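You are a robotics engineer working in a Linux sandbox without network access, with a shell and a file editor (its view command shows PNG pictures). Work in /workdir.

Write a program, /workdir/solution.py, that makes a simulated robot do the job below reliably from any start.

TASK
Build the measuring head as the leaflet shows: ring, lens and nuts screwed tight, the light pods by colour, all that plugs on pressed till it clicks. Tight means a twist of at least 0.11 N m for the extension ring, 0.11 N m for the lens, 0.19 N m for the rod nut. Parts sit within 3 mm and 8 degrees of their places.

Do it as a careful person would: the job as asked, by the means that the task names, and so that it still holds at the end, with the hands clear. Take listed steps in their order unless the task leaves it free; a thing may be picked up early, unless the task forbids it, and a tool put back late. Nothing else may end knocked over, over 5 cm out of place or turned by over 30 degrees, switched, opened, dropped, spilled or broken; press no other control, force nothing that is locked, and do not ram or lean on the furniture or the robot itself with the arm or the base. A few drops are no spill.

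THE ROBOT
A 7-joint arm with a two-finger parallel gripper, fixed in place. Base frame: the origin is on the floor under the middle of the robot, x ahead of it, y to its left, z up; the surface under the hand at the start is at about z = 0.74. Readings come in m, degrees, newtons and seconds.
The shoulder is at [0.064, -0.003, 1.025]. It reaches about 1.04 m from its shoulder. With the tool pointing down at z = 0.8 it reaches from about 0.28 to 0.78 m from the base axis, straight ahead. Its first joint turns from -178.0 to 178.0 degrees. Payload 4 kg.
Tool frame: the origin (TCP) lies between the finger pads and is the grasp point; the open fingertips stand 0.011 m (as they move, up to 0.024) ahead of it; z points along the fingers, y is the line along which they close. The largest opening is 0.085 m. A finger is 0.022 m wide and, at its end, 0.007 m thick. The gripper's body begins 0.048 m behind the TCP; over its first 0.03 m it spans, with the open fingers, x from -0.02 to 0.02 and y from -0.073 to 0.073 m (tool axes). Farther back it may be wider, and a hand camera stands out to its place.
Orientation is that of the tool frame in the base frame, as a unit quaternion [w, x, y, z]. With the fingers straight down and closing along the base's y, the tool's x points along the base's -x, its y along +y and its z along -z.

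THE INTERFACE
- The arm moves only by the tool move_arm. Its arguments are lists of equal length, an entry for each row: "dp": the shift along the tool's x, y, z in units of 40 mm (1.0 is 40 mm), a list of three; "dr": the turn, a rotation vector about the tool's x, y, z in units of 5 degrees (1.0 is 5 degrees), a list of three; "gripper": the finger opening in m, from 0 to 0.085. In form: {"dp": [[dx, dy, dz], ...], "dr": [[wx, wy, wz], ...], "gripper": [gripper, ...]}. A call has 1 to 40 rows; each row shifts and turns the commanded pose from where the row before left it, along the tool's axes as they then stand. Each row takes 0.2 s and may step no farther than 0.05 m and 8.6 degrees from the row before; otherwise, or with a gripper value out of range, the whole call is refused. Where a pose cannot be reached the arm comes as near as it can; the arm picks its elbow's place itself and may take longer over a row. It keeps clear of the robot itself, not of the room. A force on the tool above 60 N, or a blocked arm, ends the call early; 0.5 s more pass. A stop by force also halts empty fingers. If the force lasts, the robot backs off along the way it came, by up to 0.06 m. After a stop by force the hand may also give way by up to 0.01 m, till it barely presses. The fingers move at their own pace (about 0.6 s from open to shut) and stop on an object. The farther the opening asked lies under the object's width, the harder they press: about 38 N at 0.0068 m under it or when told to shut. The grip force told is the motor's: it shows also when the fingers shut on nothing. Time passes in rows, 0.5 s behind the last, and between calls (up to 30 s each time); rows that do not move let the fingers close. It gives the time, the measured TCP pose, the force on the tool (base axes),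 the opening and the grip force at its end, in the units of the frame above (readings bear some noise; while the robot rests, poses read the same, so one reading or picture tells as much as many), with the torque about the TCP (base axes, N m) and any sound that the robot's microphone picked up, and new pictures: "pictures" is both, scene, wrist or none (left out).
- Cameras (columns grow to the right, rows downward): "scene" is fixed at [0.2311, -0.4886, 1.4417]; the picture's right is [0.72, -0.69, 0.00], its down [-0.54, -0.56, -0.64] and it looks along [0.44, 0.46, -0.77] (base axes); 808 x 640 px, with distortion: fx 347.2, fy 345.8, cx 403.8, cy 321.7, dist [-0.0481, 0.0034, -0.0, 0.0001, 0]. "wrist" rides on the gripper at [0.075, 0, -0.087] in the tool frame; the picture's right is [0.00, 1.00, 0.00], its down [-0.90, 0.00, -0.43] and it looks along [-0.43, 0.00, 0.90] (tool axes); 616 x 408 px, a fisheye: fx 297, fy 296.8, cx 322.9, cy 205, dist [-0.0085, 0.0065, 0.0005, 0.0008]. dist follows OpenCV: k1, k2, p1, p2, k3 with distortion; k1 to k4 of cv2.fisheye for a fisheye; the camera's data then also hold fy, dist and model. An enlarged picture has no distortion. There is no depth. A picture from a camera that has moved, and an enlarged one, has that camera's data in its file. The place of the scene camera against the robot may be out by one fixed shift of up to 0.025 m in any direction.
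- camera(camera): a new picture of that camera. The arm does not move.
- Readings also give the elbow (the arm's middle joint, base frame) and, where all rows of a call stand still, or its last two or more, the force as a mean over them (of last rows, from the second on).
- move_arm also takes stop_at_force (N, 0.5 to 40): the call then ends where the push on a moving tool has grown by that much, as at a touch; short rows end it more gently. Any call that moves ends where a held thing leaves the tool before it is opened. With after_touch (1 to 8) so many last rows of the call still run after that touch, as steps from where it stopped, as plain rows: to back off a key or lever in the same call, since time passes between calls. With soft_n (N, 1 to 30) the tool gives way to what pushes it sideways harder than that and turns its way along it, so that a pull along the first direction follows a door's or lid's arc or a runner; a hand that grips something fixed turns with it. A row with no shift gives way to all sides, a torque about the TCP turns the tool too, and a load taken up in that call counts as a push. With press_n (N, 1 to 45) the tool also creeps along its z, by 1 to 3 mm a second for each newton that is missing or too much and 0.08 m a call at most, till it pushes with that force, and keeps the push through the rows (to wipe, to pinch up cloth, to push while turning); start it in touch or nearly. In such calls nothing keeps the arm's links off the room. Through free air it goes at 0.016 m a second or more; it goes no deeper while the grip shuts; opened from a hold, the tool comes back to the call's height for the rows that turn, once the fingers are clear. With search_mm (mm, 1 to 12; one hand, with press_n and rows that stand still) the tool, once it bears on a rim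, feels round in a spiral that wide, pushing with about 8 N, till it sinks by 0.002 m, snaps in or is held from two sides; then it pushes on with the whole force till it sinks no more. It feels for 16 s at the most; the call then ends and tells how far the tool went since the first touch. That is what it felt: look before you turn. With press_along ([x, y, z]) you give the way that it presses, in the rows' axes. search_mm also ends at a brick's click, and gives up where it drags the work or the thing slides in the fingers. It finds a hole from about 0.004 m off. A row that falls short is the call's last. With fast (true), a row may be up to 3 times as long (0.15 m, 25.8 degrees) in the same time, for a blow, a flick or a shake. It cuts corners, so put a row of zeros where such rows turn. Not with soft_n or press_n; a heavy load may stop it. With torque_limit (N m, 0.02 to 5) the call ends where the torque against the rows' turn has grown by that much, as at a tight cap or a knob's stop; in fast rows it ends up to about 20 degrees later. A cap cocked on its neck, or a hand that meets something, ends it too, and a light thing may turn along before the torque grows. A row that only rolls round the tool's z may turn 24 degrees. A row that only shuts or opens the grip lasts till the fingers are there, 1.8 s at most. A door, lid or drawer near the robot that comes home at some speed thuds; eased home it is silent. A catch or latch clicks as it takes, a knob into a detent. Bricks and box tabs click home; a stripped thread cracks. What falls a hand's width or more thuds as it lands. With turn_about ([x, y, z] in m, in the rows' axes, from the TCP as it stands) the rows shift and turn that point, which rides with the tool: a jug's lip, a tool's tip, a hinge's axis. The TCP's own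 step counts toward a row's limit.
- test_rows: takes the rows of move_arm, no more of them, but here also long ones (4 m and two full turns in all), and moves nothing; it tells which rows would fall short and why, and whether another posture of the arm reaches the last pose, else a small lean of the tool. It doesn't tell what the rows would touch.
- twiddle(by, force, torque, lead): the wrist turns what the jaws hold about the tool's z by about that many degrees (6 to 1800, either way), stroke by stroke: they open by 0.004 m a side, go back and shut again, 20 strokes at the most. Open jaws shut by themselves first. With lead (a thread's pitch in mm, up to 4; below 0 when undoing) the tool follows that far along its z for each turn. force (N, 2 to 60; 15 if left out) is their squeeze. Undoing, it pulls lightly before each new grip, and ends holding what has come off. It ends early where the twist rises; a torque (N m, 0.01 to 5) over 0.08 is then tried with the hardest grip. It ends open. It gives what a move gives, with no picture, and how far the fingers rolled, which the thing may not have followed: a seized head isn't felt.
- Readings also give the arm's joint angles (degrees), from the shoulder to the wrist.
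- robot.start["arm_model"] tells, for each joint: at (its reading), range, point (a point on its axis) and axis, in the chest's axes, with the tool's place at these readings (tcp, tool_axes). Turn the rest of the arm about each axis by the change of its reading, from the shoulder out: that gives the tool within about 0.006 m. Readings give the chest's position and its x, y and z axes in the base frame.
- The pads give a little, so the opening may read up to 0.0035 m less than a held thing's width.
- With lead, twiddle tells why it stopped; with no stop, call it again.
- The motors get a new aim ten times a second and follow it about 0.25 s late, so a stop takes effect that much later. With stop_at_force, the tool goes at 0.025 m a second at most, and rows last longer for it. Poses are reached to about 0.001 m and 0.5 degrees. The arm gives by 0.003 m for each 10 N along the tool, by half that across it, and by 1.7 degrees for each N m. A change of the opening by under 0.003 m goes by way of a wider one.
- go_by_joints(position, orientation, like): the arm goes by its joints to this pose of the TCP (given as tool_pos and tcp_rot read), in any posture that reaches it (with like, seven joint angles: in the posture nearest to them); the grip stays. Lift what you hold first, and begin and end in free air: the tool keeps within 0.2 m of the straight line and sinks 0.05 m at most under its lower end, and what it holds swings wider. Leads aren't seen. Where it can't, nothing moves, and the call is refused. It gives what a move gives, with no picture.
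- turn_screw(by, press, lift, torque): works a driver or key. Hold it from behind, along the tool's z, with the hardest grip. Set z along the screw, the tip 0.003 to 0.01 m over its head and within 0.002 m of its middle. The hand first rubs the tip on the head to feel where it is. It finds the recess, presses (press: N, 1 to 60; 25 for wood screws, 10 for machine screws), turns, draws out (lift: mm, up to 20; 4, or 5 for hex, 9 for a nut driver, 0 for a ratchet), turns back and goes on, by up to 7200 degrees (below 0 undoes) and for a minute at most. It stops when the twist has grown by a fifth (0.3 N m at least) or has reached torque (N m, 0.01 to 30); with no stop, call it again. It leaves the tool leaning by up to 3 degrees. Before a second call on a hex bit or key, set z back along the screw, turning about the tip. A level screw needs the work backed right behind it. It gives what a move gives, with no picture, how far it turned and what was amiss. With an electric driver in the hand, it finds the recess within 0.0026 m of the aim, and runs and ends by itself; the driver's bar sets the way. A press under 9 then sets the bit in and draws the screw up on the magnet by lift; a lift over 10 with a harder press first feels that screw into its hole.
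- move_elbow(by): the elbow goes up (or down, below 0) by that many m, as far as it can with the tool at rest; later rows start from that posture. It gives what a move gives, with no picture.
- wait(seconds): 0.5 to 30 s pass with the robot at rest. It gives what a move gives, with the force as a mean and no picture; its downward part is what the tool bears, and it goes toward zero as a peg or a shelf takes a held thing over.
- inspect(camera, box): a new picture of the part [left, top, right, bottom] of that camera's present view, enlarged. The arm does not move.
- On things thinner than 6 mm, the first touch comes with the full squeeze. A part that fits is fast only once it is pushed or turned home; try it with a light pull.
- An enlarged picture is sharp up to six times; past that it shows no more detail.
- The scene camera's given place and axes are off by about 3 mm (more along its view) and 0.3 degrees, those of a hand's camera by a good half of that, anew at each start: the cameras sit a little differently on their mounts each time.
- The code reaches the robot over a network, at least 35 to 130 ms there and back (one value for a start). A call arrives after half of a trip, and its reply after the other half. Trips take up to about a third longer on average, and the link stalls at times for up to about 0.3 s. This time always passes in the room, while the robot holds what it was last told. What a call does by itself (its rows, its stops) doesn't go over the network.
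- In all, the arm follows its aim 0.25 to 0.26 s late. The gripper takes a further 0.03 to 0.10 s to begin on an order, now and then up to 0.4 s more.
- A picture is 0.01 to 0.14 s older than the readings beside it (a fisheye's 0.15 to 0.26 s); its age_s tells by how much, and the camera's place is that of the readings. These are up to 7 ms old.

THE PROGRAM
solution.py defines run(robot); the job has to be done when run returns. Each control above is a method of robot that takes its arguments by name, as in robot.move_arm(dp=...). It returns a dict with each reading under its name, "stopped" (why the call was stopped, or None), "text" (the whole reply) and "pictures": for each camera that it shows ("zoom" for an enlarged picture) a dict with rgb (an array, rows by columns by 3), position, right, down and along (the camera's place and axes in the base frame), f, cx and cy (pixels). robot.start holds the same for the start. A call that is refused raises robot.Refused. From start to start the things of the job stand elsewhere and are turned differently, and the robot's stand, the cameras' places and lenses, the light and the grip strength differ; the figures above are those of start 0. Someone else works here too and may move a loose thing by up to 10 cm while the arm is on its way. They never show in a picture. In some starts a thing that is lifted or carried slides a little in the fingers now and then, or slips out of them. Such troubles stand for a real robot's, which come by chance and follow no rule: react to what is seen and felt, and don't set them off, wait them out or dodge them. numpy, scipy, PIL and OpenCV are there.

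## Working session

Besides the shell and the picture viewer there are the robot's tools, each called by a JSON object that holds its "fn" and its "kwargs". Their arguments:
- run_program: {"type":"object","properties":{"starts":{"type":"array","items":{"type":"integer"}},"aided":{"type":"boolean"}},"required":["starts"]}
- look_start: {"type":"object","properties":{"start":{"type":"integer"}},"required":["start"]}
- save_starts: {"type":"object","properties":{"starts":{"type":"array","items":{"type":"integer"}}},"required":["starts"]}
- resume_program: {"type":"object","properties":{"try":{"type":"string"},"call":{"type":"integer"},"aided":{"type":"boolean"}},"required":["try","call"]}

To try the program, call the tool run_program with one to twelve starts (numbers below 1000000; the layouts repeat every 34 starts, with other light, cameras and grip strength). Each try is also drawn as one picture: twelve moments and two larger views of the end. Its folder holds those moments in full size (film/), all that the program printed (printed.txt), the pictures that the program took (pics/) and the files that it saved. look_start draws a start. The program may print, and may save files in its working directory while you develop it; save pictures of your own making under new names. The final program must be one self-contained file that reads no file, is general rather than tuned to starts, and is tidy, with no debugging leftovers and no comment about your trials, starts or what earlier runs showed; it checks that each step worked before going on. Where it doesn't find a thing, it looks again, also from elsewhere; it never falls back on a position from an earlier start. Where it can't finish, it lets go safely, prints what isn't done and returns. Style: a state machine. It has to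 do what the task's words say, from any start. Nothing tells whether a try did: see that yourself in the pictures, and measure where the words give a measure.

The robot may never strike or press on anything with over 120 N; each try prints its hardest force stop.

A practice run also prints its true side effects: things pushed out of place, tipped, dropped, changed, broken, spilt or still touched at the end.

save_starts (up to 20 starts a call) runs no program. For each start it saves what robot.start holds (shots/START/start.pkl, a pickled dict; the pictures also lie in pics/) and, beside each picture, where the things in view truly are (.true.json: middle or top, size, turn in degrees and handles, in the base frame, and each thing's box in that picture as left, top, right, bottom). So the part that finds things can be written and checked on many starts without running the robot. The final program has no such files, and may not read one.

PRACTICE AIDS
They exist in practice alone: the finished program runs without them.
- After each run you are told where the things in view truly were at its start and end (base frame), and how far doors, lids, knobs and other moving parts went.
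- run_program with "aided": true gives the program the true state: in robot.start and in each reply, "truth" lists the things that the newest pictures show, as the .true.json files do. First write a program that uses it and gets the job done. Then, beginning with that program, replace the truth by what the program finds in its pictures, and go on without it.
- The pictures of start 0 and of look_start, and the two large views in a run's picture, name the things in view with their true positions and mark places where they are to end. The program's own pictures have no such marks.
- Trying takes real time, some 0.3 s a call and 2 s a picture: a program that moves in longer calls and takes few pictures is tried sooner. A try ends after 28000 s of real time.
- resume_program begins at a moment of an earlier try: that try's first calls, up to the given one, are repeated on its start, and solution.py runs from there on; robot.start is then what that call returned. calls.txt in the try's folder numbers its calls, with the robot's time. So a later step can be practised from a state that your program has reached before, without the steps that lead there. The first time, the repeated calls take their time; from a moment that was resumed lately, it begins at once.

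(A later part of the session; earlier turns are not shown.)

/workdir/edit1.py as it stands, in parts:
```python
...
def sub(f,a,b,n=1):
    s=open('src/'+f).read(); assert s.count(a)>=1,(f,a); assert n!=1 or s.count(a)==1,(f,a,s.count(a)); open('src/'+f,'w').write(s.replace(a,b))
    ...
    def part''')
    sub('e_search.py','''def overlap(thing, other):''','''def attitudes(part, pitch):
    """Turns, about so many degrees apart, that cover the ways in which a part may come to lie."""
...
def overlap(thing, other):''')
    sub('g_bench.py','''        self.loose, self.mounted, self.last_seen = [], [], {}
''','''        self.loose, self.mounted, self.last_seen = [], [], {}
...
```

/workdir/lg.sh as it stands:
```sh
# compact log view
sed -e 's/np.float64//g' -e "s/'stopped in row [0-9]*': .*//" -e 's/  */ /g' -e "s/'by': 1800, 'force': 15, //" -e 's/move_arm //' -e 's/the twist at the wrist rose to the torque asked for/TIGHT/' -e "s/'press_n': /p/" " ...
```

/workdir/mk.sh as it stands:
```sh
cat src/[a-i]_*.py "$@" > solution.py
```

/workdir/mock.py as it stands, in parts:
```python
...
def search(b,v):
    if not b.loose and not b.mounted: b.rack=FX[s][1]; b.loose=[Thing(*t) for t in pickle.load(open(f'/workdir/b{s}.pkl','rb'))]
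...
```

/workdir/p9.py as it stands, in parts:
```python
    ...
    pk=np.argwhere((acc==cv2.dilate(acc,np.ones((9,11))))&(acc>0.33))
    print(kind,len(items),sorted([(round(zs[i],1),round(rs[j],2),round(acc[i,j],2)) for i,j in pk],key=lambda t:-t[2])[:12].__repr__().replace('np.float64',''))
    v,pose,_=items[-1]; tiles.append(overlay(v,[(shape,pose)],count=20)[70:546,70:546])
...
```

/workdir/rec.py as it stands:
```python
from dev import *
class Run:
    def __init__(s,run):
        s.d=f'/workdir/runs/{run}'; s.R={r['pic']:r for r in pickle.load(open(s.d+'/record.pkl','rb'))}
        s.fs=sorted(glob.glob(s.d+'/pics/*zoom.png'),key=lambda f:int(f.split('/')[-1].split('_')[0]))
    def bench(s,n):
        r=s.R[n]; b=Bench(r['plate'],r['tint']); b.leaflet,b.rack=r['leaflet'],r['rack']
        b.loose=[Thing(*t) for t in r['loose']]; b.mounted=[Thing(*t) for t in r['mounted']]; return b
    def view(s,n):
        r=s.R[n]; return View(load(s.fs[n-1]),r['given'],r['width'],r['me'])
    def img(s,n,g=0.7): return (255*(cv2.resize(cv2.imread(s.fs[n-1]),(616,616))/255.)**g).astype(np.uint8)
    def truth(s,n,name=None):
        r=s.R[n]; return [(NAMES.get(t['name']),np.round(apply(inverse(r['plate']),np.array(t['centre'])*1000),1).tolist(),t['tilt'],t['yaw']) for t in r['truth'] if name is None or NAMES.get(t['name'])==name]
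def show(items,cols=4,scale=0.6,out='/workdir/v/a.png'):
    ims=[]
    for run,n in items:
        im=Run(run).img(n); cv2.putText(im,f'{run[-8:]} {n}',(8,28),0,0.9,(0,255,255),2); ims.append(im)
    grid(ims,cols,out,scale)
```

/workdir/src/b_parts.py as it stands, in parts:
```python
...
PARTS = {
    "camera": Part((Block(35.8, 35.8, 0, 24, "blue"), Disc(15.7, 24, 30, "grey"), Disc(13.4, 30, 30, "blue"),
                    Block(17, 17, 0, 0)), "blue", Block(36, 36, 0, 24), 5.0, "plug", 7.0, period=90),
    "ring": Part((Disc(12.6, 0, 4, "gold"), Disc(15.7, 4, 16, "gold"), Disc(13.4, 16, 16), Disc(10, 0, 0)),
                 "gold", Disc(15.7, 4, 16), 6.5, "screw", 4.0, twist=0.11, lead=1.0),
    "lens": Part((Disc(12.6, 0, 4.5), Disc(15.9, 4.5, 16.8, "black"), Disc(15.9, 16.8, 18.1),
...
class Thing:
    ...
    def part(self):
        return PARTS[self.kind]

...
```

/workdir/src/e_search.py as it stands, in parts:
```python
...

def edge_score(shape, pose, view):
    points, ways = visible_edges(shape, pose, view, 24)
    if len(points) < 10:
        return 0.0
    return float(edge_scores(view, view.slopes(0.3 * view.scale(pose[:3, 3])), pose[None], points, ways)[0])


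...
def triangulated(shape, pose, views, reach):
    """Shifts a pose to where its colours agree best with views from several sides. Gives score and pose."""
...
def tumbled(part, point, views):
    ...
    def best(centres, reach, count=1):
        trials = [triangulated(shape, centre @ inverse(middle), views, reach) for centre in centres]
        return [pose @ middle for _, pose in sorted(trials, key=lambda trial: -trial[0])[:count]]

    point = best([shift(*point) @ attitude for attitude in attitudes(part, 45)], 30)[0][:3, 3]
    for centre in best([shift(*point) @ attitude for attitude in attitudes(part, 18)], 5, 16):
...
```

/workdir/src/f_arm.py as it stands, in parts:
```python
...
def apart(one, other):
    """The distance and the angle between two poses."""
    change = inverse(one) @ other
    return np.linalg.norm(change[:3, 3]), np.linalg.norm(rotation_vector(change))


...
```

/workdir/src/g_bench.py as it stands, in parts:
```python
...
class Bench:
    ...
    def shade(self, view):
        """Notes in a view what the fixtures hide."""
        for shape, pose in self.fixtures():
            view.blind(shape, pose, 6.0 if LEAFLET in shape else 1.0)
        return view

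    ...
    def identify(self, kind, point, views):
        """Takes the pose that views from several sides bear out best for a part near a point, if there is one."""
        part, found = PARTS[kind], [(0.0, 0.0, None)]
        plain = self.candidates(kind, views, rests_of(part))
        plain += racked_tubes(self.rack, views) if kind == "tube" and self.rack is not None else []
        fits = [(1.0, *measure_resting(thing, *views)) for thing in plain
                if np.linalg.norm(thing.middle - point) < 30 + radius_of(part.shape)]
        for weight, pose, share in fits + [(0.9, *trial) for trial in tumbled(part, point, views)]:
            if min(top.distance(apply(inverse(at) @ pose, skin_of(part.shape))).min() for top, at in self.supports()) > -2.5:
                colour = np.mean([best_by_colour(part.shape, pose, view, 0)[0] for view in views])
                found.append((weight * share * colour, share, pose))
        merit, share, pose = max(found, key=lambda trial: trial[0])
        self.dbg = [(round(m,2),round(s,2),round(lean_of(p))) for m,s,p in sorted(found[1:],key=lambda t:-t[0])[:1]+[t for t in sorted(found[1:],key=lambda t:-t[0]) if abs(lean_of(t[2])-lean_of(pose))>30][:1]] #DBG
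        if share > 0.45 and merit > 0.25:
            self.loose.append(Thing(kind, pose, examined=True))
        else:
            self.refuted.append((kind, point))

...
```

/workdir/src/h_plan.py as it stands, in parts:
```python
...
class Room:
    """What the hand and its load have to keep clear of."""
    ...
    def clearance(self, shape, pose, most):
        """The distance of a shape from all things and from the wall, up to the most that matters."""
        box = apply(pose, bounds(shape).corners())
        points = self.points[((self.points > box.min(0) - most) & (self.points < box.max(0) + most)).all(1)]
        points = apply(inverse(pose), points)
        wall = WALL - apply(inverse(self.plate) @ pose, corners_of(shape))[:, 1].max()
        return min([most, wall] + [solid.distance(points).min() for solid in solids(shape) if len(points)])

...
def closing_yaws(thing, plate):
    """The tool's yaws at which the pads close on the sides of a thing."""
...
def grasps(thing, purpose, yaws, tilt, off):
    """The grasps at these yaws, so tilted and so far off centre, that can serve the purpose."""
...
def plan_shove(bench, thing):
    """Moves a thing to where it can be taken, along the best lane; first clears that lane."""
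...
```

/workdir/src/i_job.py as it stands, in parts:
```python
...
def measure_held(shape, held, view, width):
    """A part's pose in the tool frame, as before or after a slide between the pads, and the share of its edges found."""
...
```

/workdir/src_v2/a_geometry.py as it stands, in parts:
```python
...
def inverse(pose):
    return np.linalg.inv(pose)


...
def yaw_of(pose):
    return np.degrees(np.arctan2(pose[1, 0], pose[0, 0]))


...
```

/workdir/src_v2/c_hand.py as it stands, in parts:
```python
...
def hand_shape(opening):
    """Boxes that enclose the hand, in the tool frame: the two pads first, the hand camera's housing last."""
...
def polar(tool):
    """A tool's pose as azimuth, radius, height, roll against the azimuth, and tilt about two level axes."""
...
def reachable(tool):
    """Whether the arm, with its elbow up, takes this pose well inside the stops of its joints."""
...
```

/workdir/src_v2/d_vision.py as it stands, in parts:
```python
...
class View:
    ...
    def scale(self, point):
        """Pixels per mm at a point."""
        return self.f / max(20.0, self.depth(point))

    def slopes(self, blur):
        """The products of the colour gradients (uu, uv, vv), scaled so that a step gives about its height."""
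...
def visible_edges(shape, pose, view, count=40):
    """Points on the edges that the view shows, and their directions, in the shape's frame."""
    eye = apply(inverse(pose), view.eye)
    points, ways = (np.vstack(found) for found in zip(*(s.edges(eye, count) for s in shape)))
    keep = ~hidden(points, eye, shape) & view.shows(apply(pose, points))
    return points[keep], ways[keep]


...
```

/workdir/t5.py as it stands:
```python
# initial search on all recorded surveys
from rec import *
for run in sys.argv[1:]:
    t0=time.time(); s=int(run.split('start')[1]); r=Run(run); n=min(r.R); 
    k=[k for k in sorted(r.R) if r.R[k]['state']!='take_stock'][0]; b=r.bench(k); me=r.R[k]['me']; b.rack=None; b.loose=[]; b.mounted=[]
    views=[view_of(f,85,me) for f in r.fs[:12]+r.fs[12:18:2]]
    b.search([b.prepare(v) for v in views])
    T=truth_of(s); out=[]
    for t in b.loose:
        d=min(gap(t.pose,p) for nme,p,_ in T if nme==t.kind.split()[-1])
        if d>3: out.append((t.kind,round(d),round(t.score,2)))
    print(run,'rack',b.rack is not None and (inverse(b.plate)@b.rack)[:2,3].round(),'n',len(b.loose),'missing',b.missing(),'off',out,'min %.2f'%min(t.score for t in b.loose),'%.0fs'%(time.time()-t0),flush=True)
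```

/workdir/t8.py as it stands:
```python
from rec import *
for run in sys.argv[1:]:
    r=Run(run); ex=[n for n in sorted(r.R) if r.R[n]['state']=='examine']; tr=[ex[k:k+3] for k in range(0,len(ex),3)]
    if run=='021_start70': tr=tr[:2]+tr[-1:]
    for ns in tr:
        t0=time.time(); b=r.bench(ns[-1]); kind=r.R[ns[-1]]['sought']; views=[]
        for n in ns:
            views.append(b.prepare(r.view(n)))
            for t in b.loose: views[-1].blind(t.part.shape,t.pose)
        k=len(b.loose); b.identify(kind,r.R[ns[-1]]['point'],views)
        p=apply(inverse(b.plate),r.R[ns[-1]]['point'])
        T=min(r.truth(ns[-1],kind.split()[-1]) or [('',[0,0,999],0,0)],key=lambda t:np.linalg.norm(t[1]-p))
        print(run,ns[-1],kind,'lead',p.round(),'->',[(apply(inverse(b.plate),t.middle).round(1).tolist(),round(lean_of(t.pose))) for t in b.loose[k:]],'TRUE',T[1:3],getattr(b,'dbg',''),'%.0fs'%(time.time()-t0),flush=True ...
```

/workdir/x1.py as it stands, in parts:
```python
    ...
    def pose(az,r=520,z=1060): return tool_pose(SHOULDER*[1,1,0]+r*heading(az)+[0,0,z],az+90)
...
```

View /workdir/v/a.png

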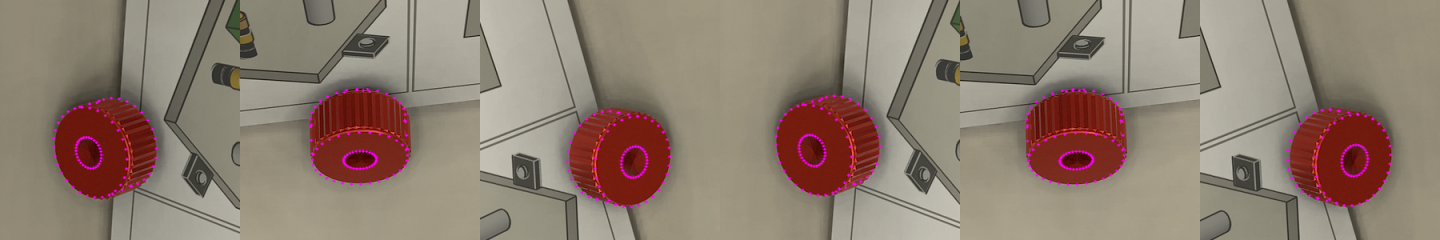

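```bash
cd /workdir; cat > edit7.py <<'EOF'
from edit1 import sub
sub('e_search.py','''        trials = [triangulated(shape, centre @ inverse(middle), views, reach) for centre in centres]
        return [pose @ middle for _, pose in sorted(trials, key=lambda trial: -trial[0])[:count]]
''','''        trials = [triangulated(shape, centre @ inverse(middle), views, reach) for centre in centres]
        merits = [score * sum(edge_score(shape, pose, view, 0.8) for view in views) for score, pose in trials]
        return [trials[k][1] @ middle for k in np.argsort(merits)[::-1][:count]]
''')
sub('e_search.py','''def edge_score(shape, pose, view):''','''def edge_score(shape, pose, view, blur=0.3):''')
sub('e_search.py','''view.slopes(0.3 * view.scale(pose[:3, 3])), pose[None]''','''view.slopes(blur * view.scale(pose[:3, 3])), pose[None]''')
sub('g_bench.py','if share > 0.45 and merit > 0.25:','if share > 0.48 and merit > 0.35:')
EOF
python edit7.py; sed -i "s/if run=='021_start70': tr=tr\[:2\]+tr\[-1:\]/if run=='021_start70': tr=tr[:2]+tr[-1:]\n    if run=='021_start76': tr=tr[:4]/" t8.py; export OMP_NUM_THREADS=1; (timeout 550 python t8.py 021_start70 021_start73 021_start97 > o1.txt 2>&1 & timeout 550 python t8.py 021_start76 > o2.txt 2>&1; wait); cat o1.txt o2.txt | sed 's/np.float64//g'
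```

```text
021_start70 38 ring lead [-8.  4. 54.] -> [([0.1, -0.1, 49.7], 2)] TRUE ([-0.2, 0.1, 50.0], 0) [((0.58), 0.67, 2), ((0.39), 0.47, 176)] 5s
021_start70 44 ring lead [-8.  5. 54.] -> [([0.0, -0.0, 49.6], 2)] TRUE ([-0.2, 0.1, 50.0], 0) [((0.63), 0.74, 2), ((0.42), 0.52, 175)] 6s
021_start70 122 ring lead [ 0.  0. 50.] -> [] TRUE ([-0.2, 0.1, 50.0], 0) [((0.13), 0.41, 5), ((0.12), 0.24, 79)] 5s
021_start73 185 nut lead [218. -18.   7.] -> [] TRUE ([218.9, 80.8, 7.0], 0) [((0.25), 0.41, 171), ((0.19), 0.34, 90)] 7s
021_start73 201 nut lead [-15. 214.   7.] -> [([-15.5, 218.6, 12.0], 57)] TRUE ([-16.5, 218.3, 13.0], 58) [((0.56), 0.67, 57), ((0.34), 0.4, 16)] 6s
021_start73 209 nut lead [-14. 214.   7.] -> [([-15.7, 218.5, 12.8], 59)] TRUE ([-16.5, 218.3, 13.0], 58) [((0.6), 0.72, 59), ((0.34), 0.4, 13)] 6s
021_start97 32 ring lead [-137.  -83.    8.] -> [([-136.9, -85.8, 8.0], 180)] TRUE ([-136.9, -85.4, 8.0], 180) [((0.61), 0.64, 180), ((0.38), 0.43, 0)] 6s
021_start97 42 ring lead [ 1. 10. 55.] -> [([3.5, 3.2, 49.7], 178)] TRUE ([3.3, 3.6, 50.0], 180) [((0.61), 0.71, 178), ((0.55), 0.65, 2)] 5s
021_start76 42 ring lead [-0.  0. 46.] -> [([-2.2, 1.2, 49.1], 18)] TRUE ([-2.2, 1.5, 49.0], 17) [((0.75), 0.87, 18), ((0.47), 0.58, 162)] 6s
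021_start76 81 driver lead [-321.  -61.    9.] -> [([-321.3, -60.8, 9.0], 0)] TRUE ([-321.4, -61.5, 9.0], 0) [((0.72), 0.74, 0), ((0.46), 0.54, 180)] 34s
021_start76 154 tube lead [-288.   29.   35.] -> [] TRUE ([-288.4, 33.1, 45.0], 0) [((0.31), 0.45, 90), ((0.19), 0.32, 157)] 13s
021_start76 158 tube lead [-221.   19.   13.] -> [] TRUE ([-288.4, 33.1, 45.0], 0) [((0.2), 0.29, 90), ((0.06), 0.12, 180)] 12s
```

```bash
cd /workdir; sed -i '/#DBG/d' src/g_bench.py; cat > t10.py <<'EOF'
from rec import *
from collections import defaultdict
D=defaultdict(list)
for run in sys.argv[1:]:
    r=Run(run)
    for n,x in sorted(r.R.items()):
        if x['state']=='insert' and x['held']:
            b=r.bench(n); v=b.shade(r.view(n)); kind,held,w=x['held']; sh=PARTS[kind].shape
            c=len(visible_edges(sh,v.tool@held,v)[0]); h,s=measure_held(sh,held,v,w)
            D[kind.split()[-1]].append((c,round(s,2),round(apart(h,held)[0],1),round(apart(h,held)[1],1)))
for k,v in D.items(): print(k,str(v).replace('np.float64',''))
EOF
export OMP_NUM_THREADS=1; (timeout 550 python t10.py 021_start73  > o1.txt 2>&1 & timeout 550 python t10.py 021_start76 021_start97 > o2.txt 2>&1; wait); cat o1.txt o2.txt | tr -d '()' | cut -c1-420
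```

```text
camera [148, 0.85, 0.1, 0.1]
ring [101, 0.85, 0.1, 0.4]
lens [191, 0.81, 0.1, 0.1]
filter [104, 0.91, 0.2, 0.2]
driver [0, 0.0, 0.0, 0.0, 0, 0.0, 0.0, 0.0, 0, 0.0, 0.0, 0.0, 0, 0.0, 0.0, 0.0, 0, 0.0, 0.0, 0.0, 0, 0.0, 0.0, 0.0, 0, 0.0, 0.0, 0.0, 0, 0.0, 0.0, 0.0, 0, 0.0, 0.0, 0.0, 0, 0.0, 0.0, 0.0, 0, 0.0, 0.0, 0.0, 0, 0.0, 0.0, 0.0, 0, 0.0, 0.0, 0.0]
laser [236, 0.92, 0.3, 0.2]
tube [126, 0.92, 0.1, 0.1, 127, 0.84, 0.1, 0.1]
bridge [486, 0.94, 0.0, 0.1]
nut [102, 0.87, 0.1, 0.1, 95, 0.93, 0.4, 0.2]
pod [177, 0.87, 0.2, 0.3, 169, 0.89, 0.1, 0.2, 167, 0.85, 0.1, 0.0]
camera [137, 0.87, 0.1, 0.0, 141, 0.89, 0.1, 0.1]
ring [100, 0.81, 0.4, 0.4, 95, 0.75, 0.2, 0.1, 107, 0.82, 0.2, 0.2]
lens [189, 0.78, 0.0, 0.0, 211, 0.78, 0.1, 0.1]
filter [88, 0.88, 0.3, 0.3, 106, 0.89, 0.3, 0.1]
driver [0, 0.0, 0.0, 0.0, 0, 0.0, 0.0, 0.0, 0, 0.0, 0.0, 0.0, 0, 0.0, 0.0, 0.0, 0, 0.0, 0.0, 0.0, 0, 0.0, 0.0, 0.0, 0, 0.0, 0.0, 0.0, 0, 0.0, 0.0, 0.0, 0, 0.0, 0.0, 0.0, 0, 0.0, 0.0, 0.0, 0, 0.0, 0.0, 0.0, 0, 0.0, 0.0, 0.0, 0, 0.0, 0.0, 0.0, 0, 0.0, 0.0, 0.0, 0, 0.0, 0.0, 0.0, 0, 0.0, 0.0, 0.0, 0, 0.0, 0.0, 0.0, 0, 0.0, 0.0, 0.0, 0, 0.0, 0.0, 0.0, 0, 0.0, 0.0, 0.0, 0, 0.0, 0.0, 0.0, 0, 0.0, 0.0, 0.0, 0, 0.0, 0.0, 0.0
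laser [260, 0.88, 0.3, 0.2, 208, 0.91, 0.2, 0.1, 246, 0.91, 0.1, 0.1, 218, 0.92, 0.3, 0.1]
tube [133, 0.88, 0.2, 0.1]
```

```bash
cd /workdir; sh mk.sh devlog.py; OMP_NUM_THREADS=1 timeout 250 python mock.py 58; python -m pyflakes solution.py 2>/dev/null | head
```

```text
The measuring head is built.
```

{"fn": "run_program", "kwargs": {"starts": [110,123,126,116], "aided": true}}

```text
start 110: the program ran to its end; ended at 870 s after 240 calls; force stops 0; side effects: none; picture: runs/023_start110/film.png
truly, at the start (base frame, m): spacer tube middle [0.281, 0.543, 0.785], turned -58.0 degrees; spacer tube middle [0.305, 0.504, 0.785], turned -58.0 degrees; light bridge middle [0.851, 0.07, 0.748], turned -99.0 degrees; camera middle [0.465, 0.111, 0.755], turned -151.0 degrees; extension ring middle [0.098, 0.395, 0.748], turned 22.0 degrees; lens middle [0.124, 0.575, 0.758], turned -63.0 degrees; filter middle [0.284, 0.255, 0.745], turned -29.0 degrees; line laser middle [0.201, 0.368, 0.761], turned 118.0 degrees; line laser middle [0.483, 0.323, 0.773], turned -100.0 degrees; light driver middle [0.388, 0.753, 0.749], turned -125.0 degrees; rod nut middle [0.599, 0.27, 0.747], turned -79.0 degrees; rod nut middle [0.717, 0.092, 0.747], turned 61.0 degrees; light pod middle [0.521, 0.082, 0.747], turned 38.0 degrees; light pod middle [0.473, 0.017, 0.747], turned 11.0 degrees; light pod middle [0.584, -0.058, 0.747], turned 123.0 degrees; light pod middle [0.545, -0.032, 0.747], turned -78.0 degrees
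truly, at the end (base frame, m): spacer tube middle [0.281, 0.543, 0.785], turned -58.0 degrees; spacer tube middle [0.305, 0.504, 0.785], turned -58.0 degrees; light bridge middle [0.851, 0.07, 0.748], turned -99.0 degrees; camera middle [0.486, 0.277, 0.767], turned -135.0 degrees; extension ring middle [0.486, 0.277, 0.786], turned -39.0 degrees; lens middle [0.452, 0.257, 0.773], turned -126.0 degrees; filter middle [0.284, 0.255, 0.745], turned -29.0 degrees; line laser middle [0.201, 0.368, 0.761], turned 118.0 degrees; line laser middle [0.189, 0.462, 0.761], turned -50.0 degrees; light driver middle [0.388, 0.753, 0.749], turned -125.0 degrees; rod nut middle [0.599, 0.27, 0.747], turned -79.0 degrees; rod nut middle [0.717, 0.092, 0.747], turned 61.0 degrees; light pod middle [0.521, 0.082, 0.747], turned 38.0 degrees; light pod middle [0.473, 0.017, 0.747], turned 11.0 degrees; light pod middle [0.584, -0.058, 0.747], turned 123.0 degrees; light pod middle [0.545, -0.032, 0.747], turned -78.0 degrees
Not done: lens, filter, driver, laser, laser, tube, tube, bridge, nut, nut, white pod, blue pod, green pod, red pod

start 123: the program ran to its end; ended at 1400 s after 543 calls; force stops 0; side effects: none; picture: runs/023_start123/film.png
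truly, at the start (base frame, m): spacer tube middle [0.404, 0.586, 0.785], turned -46.0 degrees; spacer tube middle [0.436, 0.553, 0.785], turned -46.0 degrees; light bridge middle [0.836, 0.297, 0.748], turned -38.0 degrees; camera middle [0.207, 0.499, 0.755], turned -24.0 degrees; extension ring middle [0.401, 0.385, 0.748], turned 30.0 degrees; lens middle [0.247, 0.394, 0.758], turned 98.0 degrees; filter middle [0.576, 0.47, 0.745], turned -141.0 degrees; line laser middle [0.538, 0.577, 0.761], turned -155.0 degrees; line laser middle [0.691, 0.224, 0.747], turned -143.0 degrees; light driver middle [0.351, 0.483, 0.749], turned -162.0 degrees; rod nut middle [0.557, 0.153, 0.747], turned 51.0 degrees; rod nut middle [0.8, 0.173, 0.747], turned 7.0 degrees; light pod middle [0.63, 0.121, 0.747], turned -89.0 degrees; light pod middle [0.734, 0.241, 0.747], turned -51.0 degrees; light pod middle [0.646, -0.045, 0.747], turned -49.0 degrees; light pod middle [0.666, 0.005, 0.747], turned 42.0 degrees
truly, at the end (base frame, m): spacer tube middle [0.541, 0.377, 0.787], turned -76.0 degrees; light bridge middle [0.592, 0.313, 0.83], turned -45.0 degrees; camera middle [0.592, 0.313, 0.767], turned -45.0 degrees; lens middle [0.592, 0.313, 0.809], turned 71.0 degrees; filter middle [0.592, 0.313, 0.827], turned -157.0 degrees; line laser middle [0.597, 0.243, 0.773], turned -142.0 degrees; line laser middle [0.523, 0.317, 0.773], turned -137.0 degrees; light driver middle [0.56, 0.28, 0.761], turned 135.0 degrees; rod nut middle [0.54, 0.376, 0.839], turned 59.0 degrees; rod nut middle [0.656, 0.26, 0.839], turned -36.0 degrees; light pod middle [0.557, 0.324, 0.84], turned -74.0 degrees; light pod middle [0.604, 0.277, 0.84], turned -31.0 degrees; light pod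 middle [0.628, 0.302, 0.84], turned -19.0 degrees; light pod middle [0.581, 0.348, 0.84], turned 57.0 degrees; peg board middle [0.452, 0.536, 0.749], turned -46.0 degrees; leaflet middle [0.796, 0.556, 0.873], turned -46.0 degrees
The measuring head is built.

start 126: the program ran to its end; ended at 1307 s after 525 calls; force stops 0; side effects: none; picture: runs/023_start126/film.png
truly, at the start (base frame, m): spacer tube middle [0.29, 0.632, 0.785], turned -36.0 degrees; spacer tube middle [0.328, 0.605, 0.785], turned -36.0 degrees; light bridge middle [0.78, 0.096, 0.748], turned 47.0 degrees; camera middle [0.555, 0.359, 0.755], turned -36.0 degrees; extension ring middle [0.258, 0.454, 0.748], turned 59.0 degrees; lens middle [0.3, 0.377, 0.758], turned 110.0 degrees; filter middle [0.462, 0.414, 0.745], turned 81.0 degrees; line laser middle [0.505, 0.366, 0.747], turned 135.0 degrees; line laser middle [0.358, 0.347, 0.773], turned -120.0 degrees; light driver middle [0.386, 0.442, 0.749], turned -78.0 degrees; rod nut middle [0.54, 0.199, 0.747], turned 162.0 degrees; rod nut middle [0.652, 0.11, 0.747], turned -4.0 degrees; light pod middle [0.643, 0.041, 0.747], turned 119.0 degrees; light pod middle [0.448, 0.191, 0.747], turned -100.0 degrees; light pod middle [0.554, -0.061, 0.747], turned 76.0 degrees; light pod middle [0.539, 0.13, 0.747], turned -45.0 degrees
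truly, at the end (base frame, m): spacer tube middle [0.399, 0.376, 0.787], turned -51.0 degrees; light bridge middle [0.451, 0.312, 0.83], turned -45.0 degrees; lens middle [0.451, 0.313, 0.809], turned 97.0 degrees; filter middle [0.451, 0.313, 0.827], turned 82.0 degrees; line laser middle [0.455, 0.243, 0.773], turned 20.0 degrees; line laser middle [0.382, 0.317, 0.773], turned -115.0 degrees; light driver middle [0.419, 0.28, 0.761], turned 135.0 degrees; rod nut middle [0.399, 0.376, 0.839], turned -119.0 degrees; rod nut middle [0.515, 0.26, 0.839], turned -28.0 degrees; light pod middle [0.416, 0.323, 0.84], turned 164.0 degrees; light pod middle [0.462, 0.276, 0.84], turned -116.0 degrees; light pod middle [0.486, 0.3, 0.84], turned 76.0 degrees; light pod middle [0.44, 0.347, 0.84], turned -30.0 degrees; leaflet middle [0.681, 0.505, 0.873], turned -44.0 degrees; peg board middle [0.346, 0.592, 0.749], turned -36.0 degrees
The measuring head is built.

start 116: the program ran to its end; ended at 1219 s after 459 calls; force stops 0; side effects: none; picture: runs/023_start116/film.png
truly, at the start (base frame, m): spacer tube middle [0.406, 0.539, 0.785], turned -41.0 degrees; spacer tube middle [0.441, 0.509, 0.785], turned -41.0 degrees; light bridge middle [0.882, 0.274, 0.748], turned -28.0 degrees; camera middle [0.357, 0.324, 0.755], turned 157.0 degrees; extension ring middle [0.352, 0.506, 0.748], turned -29.0 degrees; lens middle [0.245, 0.486, 0.758], turned -55.0 degrees; filter middle [0.58, 0.405, 0.745], turned -128.0 degrees; line laser middle [0.647, 0.329, 0.761], turned 105.0 degrees; line laser middle [0.305, 0.525, 0.761], turned 48.0 degrees; light driver middle [0.173, 0.596, 0.749], turned -56.0 degrees; rod nut middle [0.59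, 0.167, 0.747], turned 95.0 degrees; rod nut middle [0.682, 0.288, 0.747], turned 155.0 degrees; light pod middle [0.652, 0.122, 0.747], turned -76.0 degrees; light pod middle [0.554, 0.116, 0.747], turned -172.0 degrees; light pod middle [0.742, 0.079, 0.747], turned -39.0 degrees; light pod middle [0.536, 0.066, 0.747], turned -147.0 degrees
truly, at the end (base frame, m): spacer tube middle [0.47, 0.376, 0.787], turned -57.0 degrees; light bridge middle [0.522, 0.313, 0.83], turned -45.0 degrees; camera middle [0.522, 0.313, 0.767], turned 135.0 degrees; lens middle [0.522, 0.313, 0.809], turned -98.0 degrees; filter middle [0.522, 0.313, 0.827], turned -142.0 degrees; line laser middle [0.453, 0.317, 0.773], turned 120.0 degrees; line laser middle [0.526, 0.243, 0.773], turned 33.0 degrees; light driver middle [0.489, 0.28, 0.761], turned -45.0 degrees; rod nut middle [0.585, 0.26, 0.839], turned 53.0 degrees; rod nut middle [0.47, 0.376, 0.839], turned 144.0 degrees; light pod middle [0.486, 0.325, 0.84], turned -47.0 degrees; light pod middle [0.533, 0.278, 0.84], turned -157.0 degrees; light pod middle [0.557, 0.302, 0.84], turned -9.0 degrees; light pod middle [0.51, 0.349, 0.84], turned -148.0 degrees; peg board middle [0.458, 0.493, 0.749], turned -41.0 degrees; leaflet middle [0.662, 0.594, 0.873], turned -37.0 degrees
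The measuring head is built.
```

```bash
cd /workdir; sh lg.sh runs/023_start110/log.txt 200 | sed -n '6,110p'
```

```text
 44 c28 pic18 new [('tube', [-333.0, 42.0, 10.0], 0, 0.72), ('tube', [-289.0, 31.0, 10.0], 0, 0.67), ('bridge', [404.0, 111.0, 0.0], 0, 0.65), ('camera', [103.0, -132.0, 0.0], 0, 0.66), ('lens', [-466
 61 c30 GRASP laser stand r532 az37 z794 roll-7 tilt0 e1
 64 c32 measure_resting pic20 laser moved [-0.39 -0.2 ] share 0.72 TRUE-EST [0.1 0.7 0.2] tilt 0 yaw -100.0
 73 c37 measure_held pic21 change [-0.14 0.84 0.5 ] turn [ 0.21 0.52 -0.02] share 0.85 TRUE-EST [-0.9 0.3 0.8] tilt 0 yaw -49.0
 73 c38 SET_DOWN laser roll6 tilt0 j[90, 36, 25, 95, -19, 53, 22] e1
 78 c40 {p4.0} off [-0.9 -0.2 -0.2] F [-0.04, -0.68, 2.26] w 14.1 31.3 
 87 c46 GRASP camera mount r420 az15 z769 roll13 tilt0 e2
 90 c49 measure_resting pic25 camera moved [ 0.09 -0.59] share 0.78 TRUE-EST [-0.6 1.1 0. ] tilt 0 yaw -151.0
 98 c55 measure_held pic26 change [0.63 0.43 0.2 ] turn [0.04 0.22 0.15] share 0.51 TRUE-EST [-1.5 0. -1.9] tilt 0 yaw -135.0
 98 c56 INSERT camera roll12 tilt0 j[52, 41, 33, 90, -26, 56, 33] e2
 107 c63 measure_held pic28 change [-1.5 0.44 3.18] turn [ 0.03 -0.06 0.01] share 0.82 TRUE-EST [-0. 1.4 0.2] tilt 0 yaw -135.0
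 107 c63 RECOVER e2
 111 c67 measure_held pic29 change [ 0.2 0.01 -0.33] turn [ 0.03 -0.11 -0.03] share 0.79 TRUE-EST [-0. 0.8 0.2] tilt 0 yaw -135.0
 111 c68 INSERT camera roll12 tilt0 j[53, 41, 33, 90, -25, 56, 33] e3
 117 c73 measure_held pic31 change [ 0.02 0.02 -0.1 ] turn [-0.02 -0.02 0.03] share 0.83 TRUE-EST [-0.8 0.8 0.7] tilt 0 yaw -135.0
 119 c74 {p7.247999999999999} off [ 0.4 -0.6 0.7] F [-0.36, -0.8, 0.98] w 36.1 30.5 
 121 c75 {p12.683999999999997} off [ 0.5 -1. -0.3] F [-3.28, -3.34, 10.48] w 36.1 30.1 {'heard': 'snap'}
 125 c79 measure_seated pic32 off [-0.22 -0.65 0.11] share 0.77 TRUE-EST [-0.4 -0.2 0. ] tilt 0 yaw -135.0
 129 c81 GRASP ring mount r397 az85 z770 roll5 tilt0 e1
 132 c83 measure_resting pic34 ring moved [0.82 0.27] share 0.91 TRUE-EST [-0.5 -0.6 0. ] tilt 0 yaw 22.0
 140 c88 measure_held pic35 change [-0.24 0.64 -0.18] turn [-0.06 0.44 0. ] share 0.64 TRUE-EST [ 0.3 0.5 -0. ] tilt 1 yaw -39.0
 140 c89 INSERT ring roll-3 tilt0 j[51, 40, 29, 91, -22, 55, 15] e1
 144 c92 measure_held pic37 change [ 0.25 0.21 -0.31] turn [ 0.03 0.37 -0. ] share 0.80 TRUE-EST [-0. 0.4 -0.3] tilt 0 yaw -38.0
 146 c93 {p5.0} off [ 0.5 -0.4 2.9] F [-1.11, -2.49, 3.53] w 31.3 31.3 
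 210 c94 twiddle {'torque': 0.2, 'lead': 1.0} off [ 1. -0.7 0.6] F [-0.04, -0.1, 0.04] w 47.0 0.1 {'fingers rolled': 920.0, 'strokes': 6}
 236 c95 twiddle {'torque': 0.2, 'lead': 1.0} off [ 0.2 -0.6 0.1] F [-0.09, -0.02, -0.01] w 47.0 0.0 {'stopped': 'TIGHT', 'fingers rolled': 143.0, 'strokes': 3}
 238 c97 measure_seated pic38 off [ 0.34 -0.09 -0.07] share 0.82 TRUE-EST [-0.4 -0.2 0. ] tilt 0 yaw -39.0
 245 c99 GRASP lens mount r579 az84 z775 roll6 tilt0 e1
 248 c101 measure_resting pic40 lens moved [ 0.76 -0.85] share 0.87 TRUE-EST [-1.3 0.3 -0.5] tilt 0 yaw -63.0
 259 c106 {} off [ 1.4 2.9 29.2] F [0.39, -0.01, -0.14] w 0.0 22.1 {'stopped': 'stopped in row 20: the held thing left the tool; the commanded pose is now the measured one', 
 259 c106 STOPPED in carry stopped in row 20: the held thing left the tool; the commanded pose is now the measured one [488.3 280.4 854. ] [31.7, 38.6, -2.3, 88.7, 1.9, 52.8, -4.6]
 259 c106 RECOVER e1
 262 c109 measure_seated pic41 off [-0.12 -0.13 -1.65] share 0.30 TRUE-EST [-34.4 -20.2 -35.5] tilt 21 yaw -126.0
 262 c109 SEARCH lens e2
 265 c111 truth pic42 lens [([-10.0, -39.0, 33.0], 21)]
 265 c111 pic42 new [('lens', [-13.0, -37.0, 12.0], 0, 0.48)] gone [] missing []
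 265 c111 EXAMINE lens e2
 275 c117 identify pic45 lens lead [-13. -37. 31.] [([-10.0, -38.0, 34.0], 23, 'TRUE-EST [-0.4 -0.1 -1. ] tilt 21 yaw -126.0')]
 275 c117 SEARCH lens e2
 292 c119 truth pic46 lens [([-10.0, -39.0, 33.0], 21)]
 292 c119 SEARCH lens e2
 298 c121 truth pic47 lens [([-10.0, -39.0, 33.0], 21)]
 298 c121 SEARCH lens e2
 306 c123 truth pic48 lens [([-10.0, -39.0, 33.0], 21)]
 306 c123 SEARCH lens e2
 313 c125 truth pic49 lens [([-10.0, -39.0, 33.0], 21)]
 313 c125 SEARCH lens e2
 322 c127 truth pic50 lens [([-10.0, -39.0, 33.0], 21)]
 322 c127 SEARCH lens e2
 332 c129 truth pic51 lens [([-10.0, -39.0, 33.0], 21)]
 332 c129 SEARCH lens e2
 341 c131 truth pic52 lens [([-10.0, -39.0, 33.0], 21)]
 341 c131 SEARCH lens e2
 351 c133 truth pic53 lens [([-10.0, -39.0, 33.0], 21)]
 351 c133 SEARCH lens e2
 360 c135 truth pic54 lens [([-10.0, -39.0, 33.0], 21)]
 360 c135 SEARCH lens e2
 370 c137 truth pic55 lens [([-10.0, -39.0, 33.0], 21)]
 370 c137 SEARCH lens e2
 381 c139 truth pic56 lens [([-10.0, -39.0, 33.0], 21)]
 381 c139 SEARCH lens e2
 394 c141 truth pic57 lens [([-10.0, -39.0, 33.0], 21)]
 394 c141 SEARCH lens e2
 406 c143 truth pic58 lens [([-10.0, -39.0, 33.0], 21)]
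 406 c143 SEARCH lens e2
 416 c145 truth pic59 lens [([-10.0, -39.0, 33.0], 21)]
 416 c145 SEARCH lens e2
 426 c147 truth pic60 lens [([-10.0, -39.0, 33.0], 21)]
 426 c147 SEARCH lens e2
 437 c149 truth pic61 lens [([-10.0, -39.0, 33.0], 21)]
 437 c149 SEARCH lens e2
 443 c151 truth pic62 lens [([-10.0, -39.0, 33.0], 21)]
 443 c151 SEARCH lens e2
 451 c153 truth pic63 lens [([-10.0, -39.0, 33.0], 21)]
 451 c153 SEARCH lens e2
 459 c155 truth pic64 lens [([-10.0, -39.0, 33.0], 21)]
 459 c155 SEARCH lens e2
 469 c157 truth pic65 lens [([-10.0, -39.0, 33.0], 21)]
 469 c157 SEARCH lens e2
 480 c159 truth pic66 lens [([-10.0, -39.0, 33.0], 21)]
 480 c159 SEARCH lens e2
 490 c161 truth pic67 lens [([-10.0, -39.0, 33.0], 21)]
 490 c161 SEARCH lens e2
 500 c163 truth pic68 lens [([-10.0, -39.0, 33.0], 21)]
 500 c163 SEARCH lens e2
 510 c165 truth pic69 lens [([-10.0, -39.0, 33.0], 21)]
 510 c165 SEARCH lens e2
 520 c167 truth pic70 lens [([-10.0, -39.0, 33.0], 21)]
 520 c167 SEARCH lens e2
 532 c169 truth pic71 lens [([-10.0, -39.0, 33.0], 21)]
 532 c169 SEARCH lens e2
 544 c171 truth pic72 lens [([-10.0, -39.0, 33.0], 21)]
 544 c171 SEARCH lens e2
 556 c173 truth pic73 lens [([-10.0, -39.0, 33.0], 21)]
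 556 c173 SEARCH lens e2
 568 c175 truth pic74 lens [([-10.0, -39.0, 33.0], 21)]
 568 c175 SEARCH lens e2
 579 c177 truth pic75 lens [([-10.0, -39.0, 33.0], 21)]
 579 c177 SEARCH lens e2
 579 c177 SEARCH lens e2
 593 c179 truth pic76 lens [([-10.0, -39.0, 33.0], 21)]
 593 c179 SEARCH lens e2
 604 c181 truth pic77 lens [([-10.0, -39.0, 33.0], 21)]
 604 c181 SEARCH lens e2
 613 c183 truth pic78 lens [([-10.0, -39.0, 33.0], 21)]
```

```bash
cd /workdir; cat > t11.py <<'EOF'
from rec import *
r=Run('023_start110'); show([('023_start110',n) for n in (41,43,44,45)])
b=r.bench(46); t=[t for t in b.loose if t.kind=='lens'][0]; t.examined=True
print(inverse(b.plate)@t.pose); room=Room(b,[t])
yaws=closing_yaws(t,room.plate); print(np.array(yaws)-yaw_of(b.plate))
for tilt in (0,10,20,30,-10,-20,-30):
  for off in (0,7):
    for gr in grasps(t,'stand',yaws,tilt,off):
        sh=hand_shape(round(gr.opening))
        print(tilt,off,'roll %.0f'%polar(gr.tool)[3],'reach',reachable(gr.tool),'clear %.1f'%room.clearance(sh,gr.tool,20),(inverse(b.plate)@gr.tool)[:3,3])
t0=time.time(); print(plan_shove(b,t),time.time()-t0, Room(b,b.loose).clearance(t.part.shape,t.pose,10))
EOF
OMP_NUM_THREADS=1 timeout 200 python t11.py; for s in 123 126 116; do echo == $s; sh lg.sh runs/023_start$s/log.txt 170 | grep -E "GRASP|SHOVE|SEARCH|EXAM|RECOV|STOPPED|FORGET|END|identify|DROP|PUSH|DRAW" | cut -c1-150; done
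```

```text
[[ -0.1   -0.96  -0.25  -5.15]
 [  0.94  -0.18   0.29 -43.64]
 [ -0.33  -0.2    0.92  16.92]
 [  0.     0.     0.     1.  ]]
[130.28 310.28]
0 0 roll 51 reach True clear -5.3 [-13.31 -34.02  51.92]
0 0 roll -129 reach True clear -5.3 [-13.31 -34.02  51.92]
0 7 roll 52 reach True clear -3.4 [ -8.78 -39.36  54.92]
0 7 roll -128 reach True clear -3.4 [ -8.78 -39.36  54.92]
10 0 roll 52 reach True clear -3.9 [-10.35 -37.51  53.48]
10 0 roll -129 reach True clear -7.1 [-14.69 -32.39  50.27]
10 7 roll 51 reach True clear -7.1 [-14.51 -32.61  51.57]
10 7 roll 52 reach True clear -0.5 [ -6.08 -42.55  56.38]
10 7 roll -128 reach True clear -3.4 [-10.4  -37.45  52.96]
20 0 roll 52 reach True clear -3.9 [ -8.63 -39.54  53.76]
20 0 roll -129 reach False clear -7.1 [-16.35 -30.43  47.65]
20 7 roll 51 reach True clear -7.1 [-12.83 -34.59  53.47]
20 7 roll 53 reach True clear -0.9 [ -4.49 -44.43  56.75]
20 7 roll -128 reach False clear -4.9 [-12.21 -35.32  50.51]
30 0 roll 52 reach True clear -3.9 [ -7.33 -41.07  52.43]
30 0 roll -129 reach False clear -5.9 [-12.47 -35.01  51.  ]
30 7 roll 52 reach True clear -7.1 [-11.59 -36.05  51.04]
30 7 roll 53 reach True clear -1.1 [ -3.15 -46.    55.62]
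30 7 roll -129 reach False clear -7.0 [-16.71 -30.01  48.37]
-10 0 roll 51 reach True clear -7.1 [-14.69 -32.39  50.27]
-10 0 roll -128 reach True clear -3.9 [-10.35 -37.51  53.48]
-10 7 roll 52 reach True clear -3.4 [-10.4  -37.45  52.96]
-10 7 roll -128 reach True clear -0.5 [ -6.08 -42.55  56.38]
-10 7 roll -129 reach True clear -7.1 [-14.51 -32.61  51.57]
-20 0 roll 51 reach True clear -7.1 [-16.35 -30.43  47.65]
-20 0 roll -128 reach True clear -3.9 [ -8.63 -39.54  53.76]
-20 7 roll 52 reach True clear -4.9 [-12.21 -35.32  50.51]
-20 7 roll -127 reach True clear -0.9 [ -4.49 -44.43  56.75]
-20 7 roll -129 reach True clear -7.1 [-12.83 -34.59  53.47]
-30 0 roll 51 reach True clear -5.9 [-12.47 -35.01  51.  ]
-30 0 roll -128 reach True clear -3.9 [ -7.33 -41.07  52.43]
-30 7 roll 51 reach True clear -7.0 [-16.71 -30.01  48.37]
-30 7 roll -127 reach True clear -1.1 [ -3.15 -46.    55.62]
-30 7 roll -128 reach True clear -7.1 [-11.59 -36.05  51.04]
None 4.885460615158081 -2.176187967997521
== 123
 71 c31 GRASP camera mount r521 az74 z769 roll-8 tilt0 e1
 106 c57 GRASP ring mount r515 az48 z770 roll-3 tilt0 e1
 237 c83 GRASP lens mount r436 az64 z775 roll-4 tilt0 e1
 357 c108 GRASP filter mount r699 az42 z766 roll3 tilt0 e1
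 388 c133 GRASP driver mount r564 az59 z765 roll50 tilt0 e1
 426 c158 GRASP laser lay r673 az19 z769 roll-71 tilt10 e1
 456 c179 GRASP laser stand r459 az27 z768 roll-89 tilt45 e2
 497 c201 GRASP laser mount r542 az52 z782 roll-6 tilt0 e4
 534 c230 GRASP laser stand r747 az50 z785 roll-5 tilt10 e1
 559 c247 GRASP laser mount r479 az50 z782 roll-5 tilt0 e2
 594 c272 GRASP tube mount r669 az56 z823 roll4 tilt0 e1
 625 c294 GRASP tube mount r680 az60 z823 roll1 tilt0 e1
 662 c318 SHOVE bridge drag r824 az21 z768 roll-45 tilt37 e2
 679 c325 GRASP bridge mount r734 az29 z764 roll-66 tilt20 e3
 683 c328 EXAMINE bridge e3
 696 c335 identify pic97 bridge lead [ 48. 109. 8.] [([51.0, 116.0, 8.0], 0, 'TRUE-EST [0.3 0. 0. ] tilt 0 yaw -39.0')]
 731 c337 GRASP bridge mount r742 az29 z764 roll-68 tilt25 e4
 758 c357 GRASP nut mount r520 az17 z768 roll-2 tilt0 e1
 974 c383 GRASP nut stand r762 az13 z770 roll2 tilt15 e1
 1006 c406 GRASP nut mount r479 az16 z768 roll-0 tilt0 e3
 1255 c434 GRASP white pod mount r606 az0 z767 roll-0 tilt0 e1
 1287 c459 GRASP blue pod mount r588 az-4 z767 roll5 tilt0 e1
 1319 c480 GRASP green pod stand r717 az20 z769 roll-4 tilt10 e1
 1344 c497 GRASP green pod mount r483 az21 z767 roll-6 tilt0 e2
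 1370 c518 GRASP red pod mount r583 az12 z767 roll3 tilt0 e1
 1400 c543 END real 1805 s cpu 137 pics 152
== 126
 74 c30 GRASP laser stand r457 az49 z794 roll-4 tilt0 e1
 102 c49 GRASP camera mount r612 az36 z769 roll-73 tilt0 e2
 132 c70 GRASP ring mount r495 az66 z770 roll-6 tilt0 e1
 253 c91 GRASP lens mount r446 az57 z775 roll3 tilt0 e1
 376 c118 GRASP filter mount r577 az46 z766 roll-1 tilt0 e1
 407 c145 GRASP driver stand r549 az54 z767 roll49 tilt0 e1
 433 c163 GRASP driver mount r488 az65 z765 roll87 tilt0 e2
 467 c186 GRASP laser mount r480 az79 z782 roll-4 tilt0 e1
 497 c209 GRASP laser lay r577 az39 z767 roll6 tilt0 e1
 529 c227 GRASP laser stand r487 az63 z769 roll92 tilt37 e2
 566 c247 GRASP laser stand r487 az66 z768 roll89 tilt45 e4
 597 c265 GRASP laser mount r543 az63 z782 roll-3 tilt0 e5
 628 c287 GRASP tube mount r662 az66 z823 roll-6 tilt0 e1
 656 c307 GRASP tube mount r673 az70 z823 roll5 tilt0 e1
 701 c334 GRASP bridge mount r726 az8 z763 roll39 tilt10 e1
 728 c354 GRASP nut mount r520 az23 z768 roll-83 tilt0 e1
 940 c380 GRASP nut mount r602 az10 z768 roll4 tilt0 e1
 974 c406 GRASP nut mount r479 az4 z768 roll-4 tilt0 e3
 1194 c436 GRASP white pod mount r496 az15 z767 roll-0 tilt0 e1
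 1221 c457 GRASP blue pod mount r498 az-7 z767 roll7 tilt0 e1
 1252 c482 GRASP green pod mount r432 az26 z767 roll19 tilt0 e1
 1278 c503 GRASP red pod mount r585 az4 z767 roll-4 tilt0 e1
 1307 c525 END real 1643 s cpu 78 pics 149
== 116
 70 c31 GRASP camera mount r440 az47 z769 roll20 tilt0 e1
 72 c33 EXAMINE camera e1
 84 c40 identify pic23 camera lead [-125. -109. 15.] ('REFUTED', [([-103.0, -167.0, 15.0], 0)])
 84 c40 SEARCH camera e1
 119 c44 GRASP camera mount r381 az45 z769 roll19 tilt0 e2
 150 c68 GRASP ring mount r585 az60 z770 roll-0 tilt0 e1
 274 c93 GRASP lens mount r520 az69 z775 roll6 tilt0 e1
 399 c124 GRASP filter mount r660 az38 z766 roll7 tilt0 e1
 424 c145 GRASP driver mount r606 az79 z765 roll-46 tilt0 e1
 455 c167 GRASP laser mount r673 az29 z782 roll1 tilt0 e1
 481 c188 GRASP laser mount r579 az65 z782 roll-5 tilt0 e1
 510 c211 GRASP tube mount r636 az53 z823 roll7 tilt0 e1
 539 c232 GRASP tube mount r640 az57 z823 roll3 tilt0 e1
 574 c257 SHOVE bridge drag r859 az18 z768 roll15 tilt37 e1
 591 c264 GRASP bridge mount r752 az16 z764 roll-45 tilt15 e2
 595 c267 EXAMINE bridge e2
 608 c274 identify pic85 bridge lead [260. 114. 8.] [([265.0, 119.0, 8.0], 0, 'TRUE-EST [-0.7 0.2 0. ] tilt 0 yaw -28.0')]
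 643 c276 GRASP bridge mount r760 az16 z764 roll-44 tilt20 e3
 674 c300 GRASP nut mount r686 az25 z768 roll5 tilt0 e1
 885 c330 GRASP nut mount r556 az18 z768 roll27 tilt0 e1
 1101 c359 GRASP white pod mount r480 az8 z767 roll7 tilt0 e1
 1130 c384 GRASP blue pod mount r686 az7 z767 roll-7 tilt0 e1
 1160 c408 GRASP green pod mount r507 az13 z767 roll2 tilt0 e1
 1190 c434 GRASP red pod mount r604 az12 z767 roll3 tilt0 e1
 1219 c459 END real 1544 s cpu 150 pics 128
```

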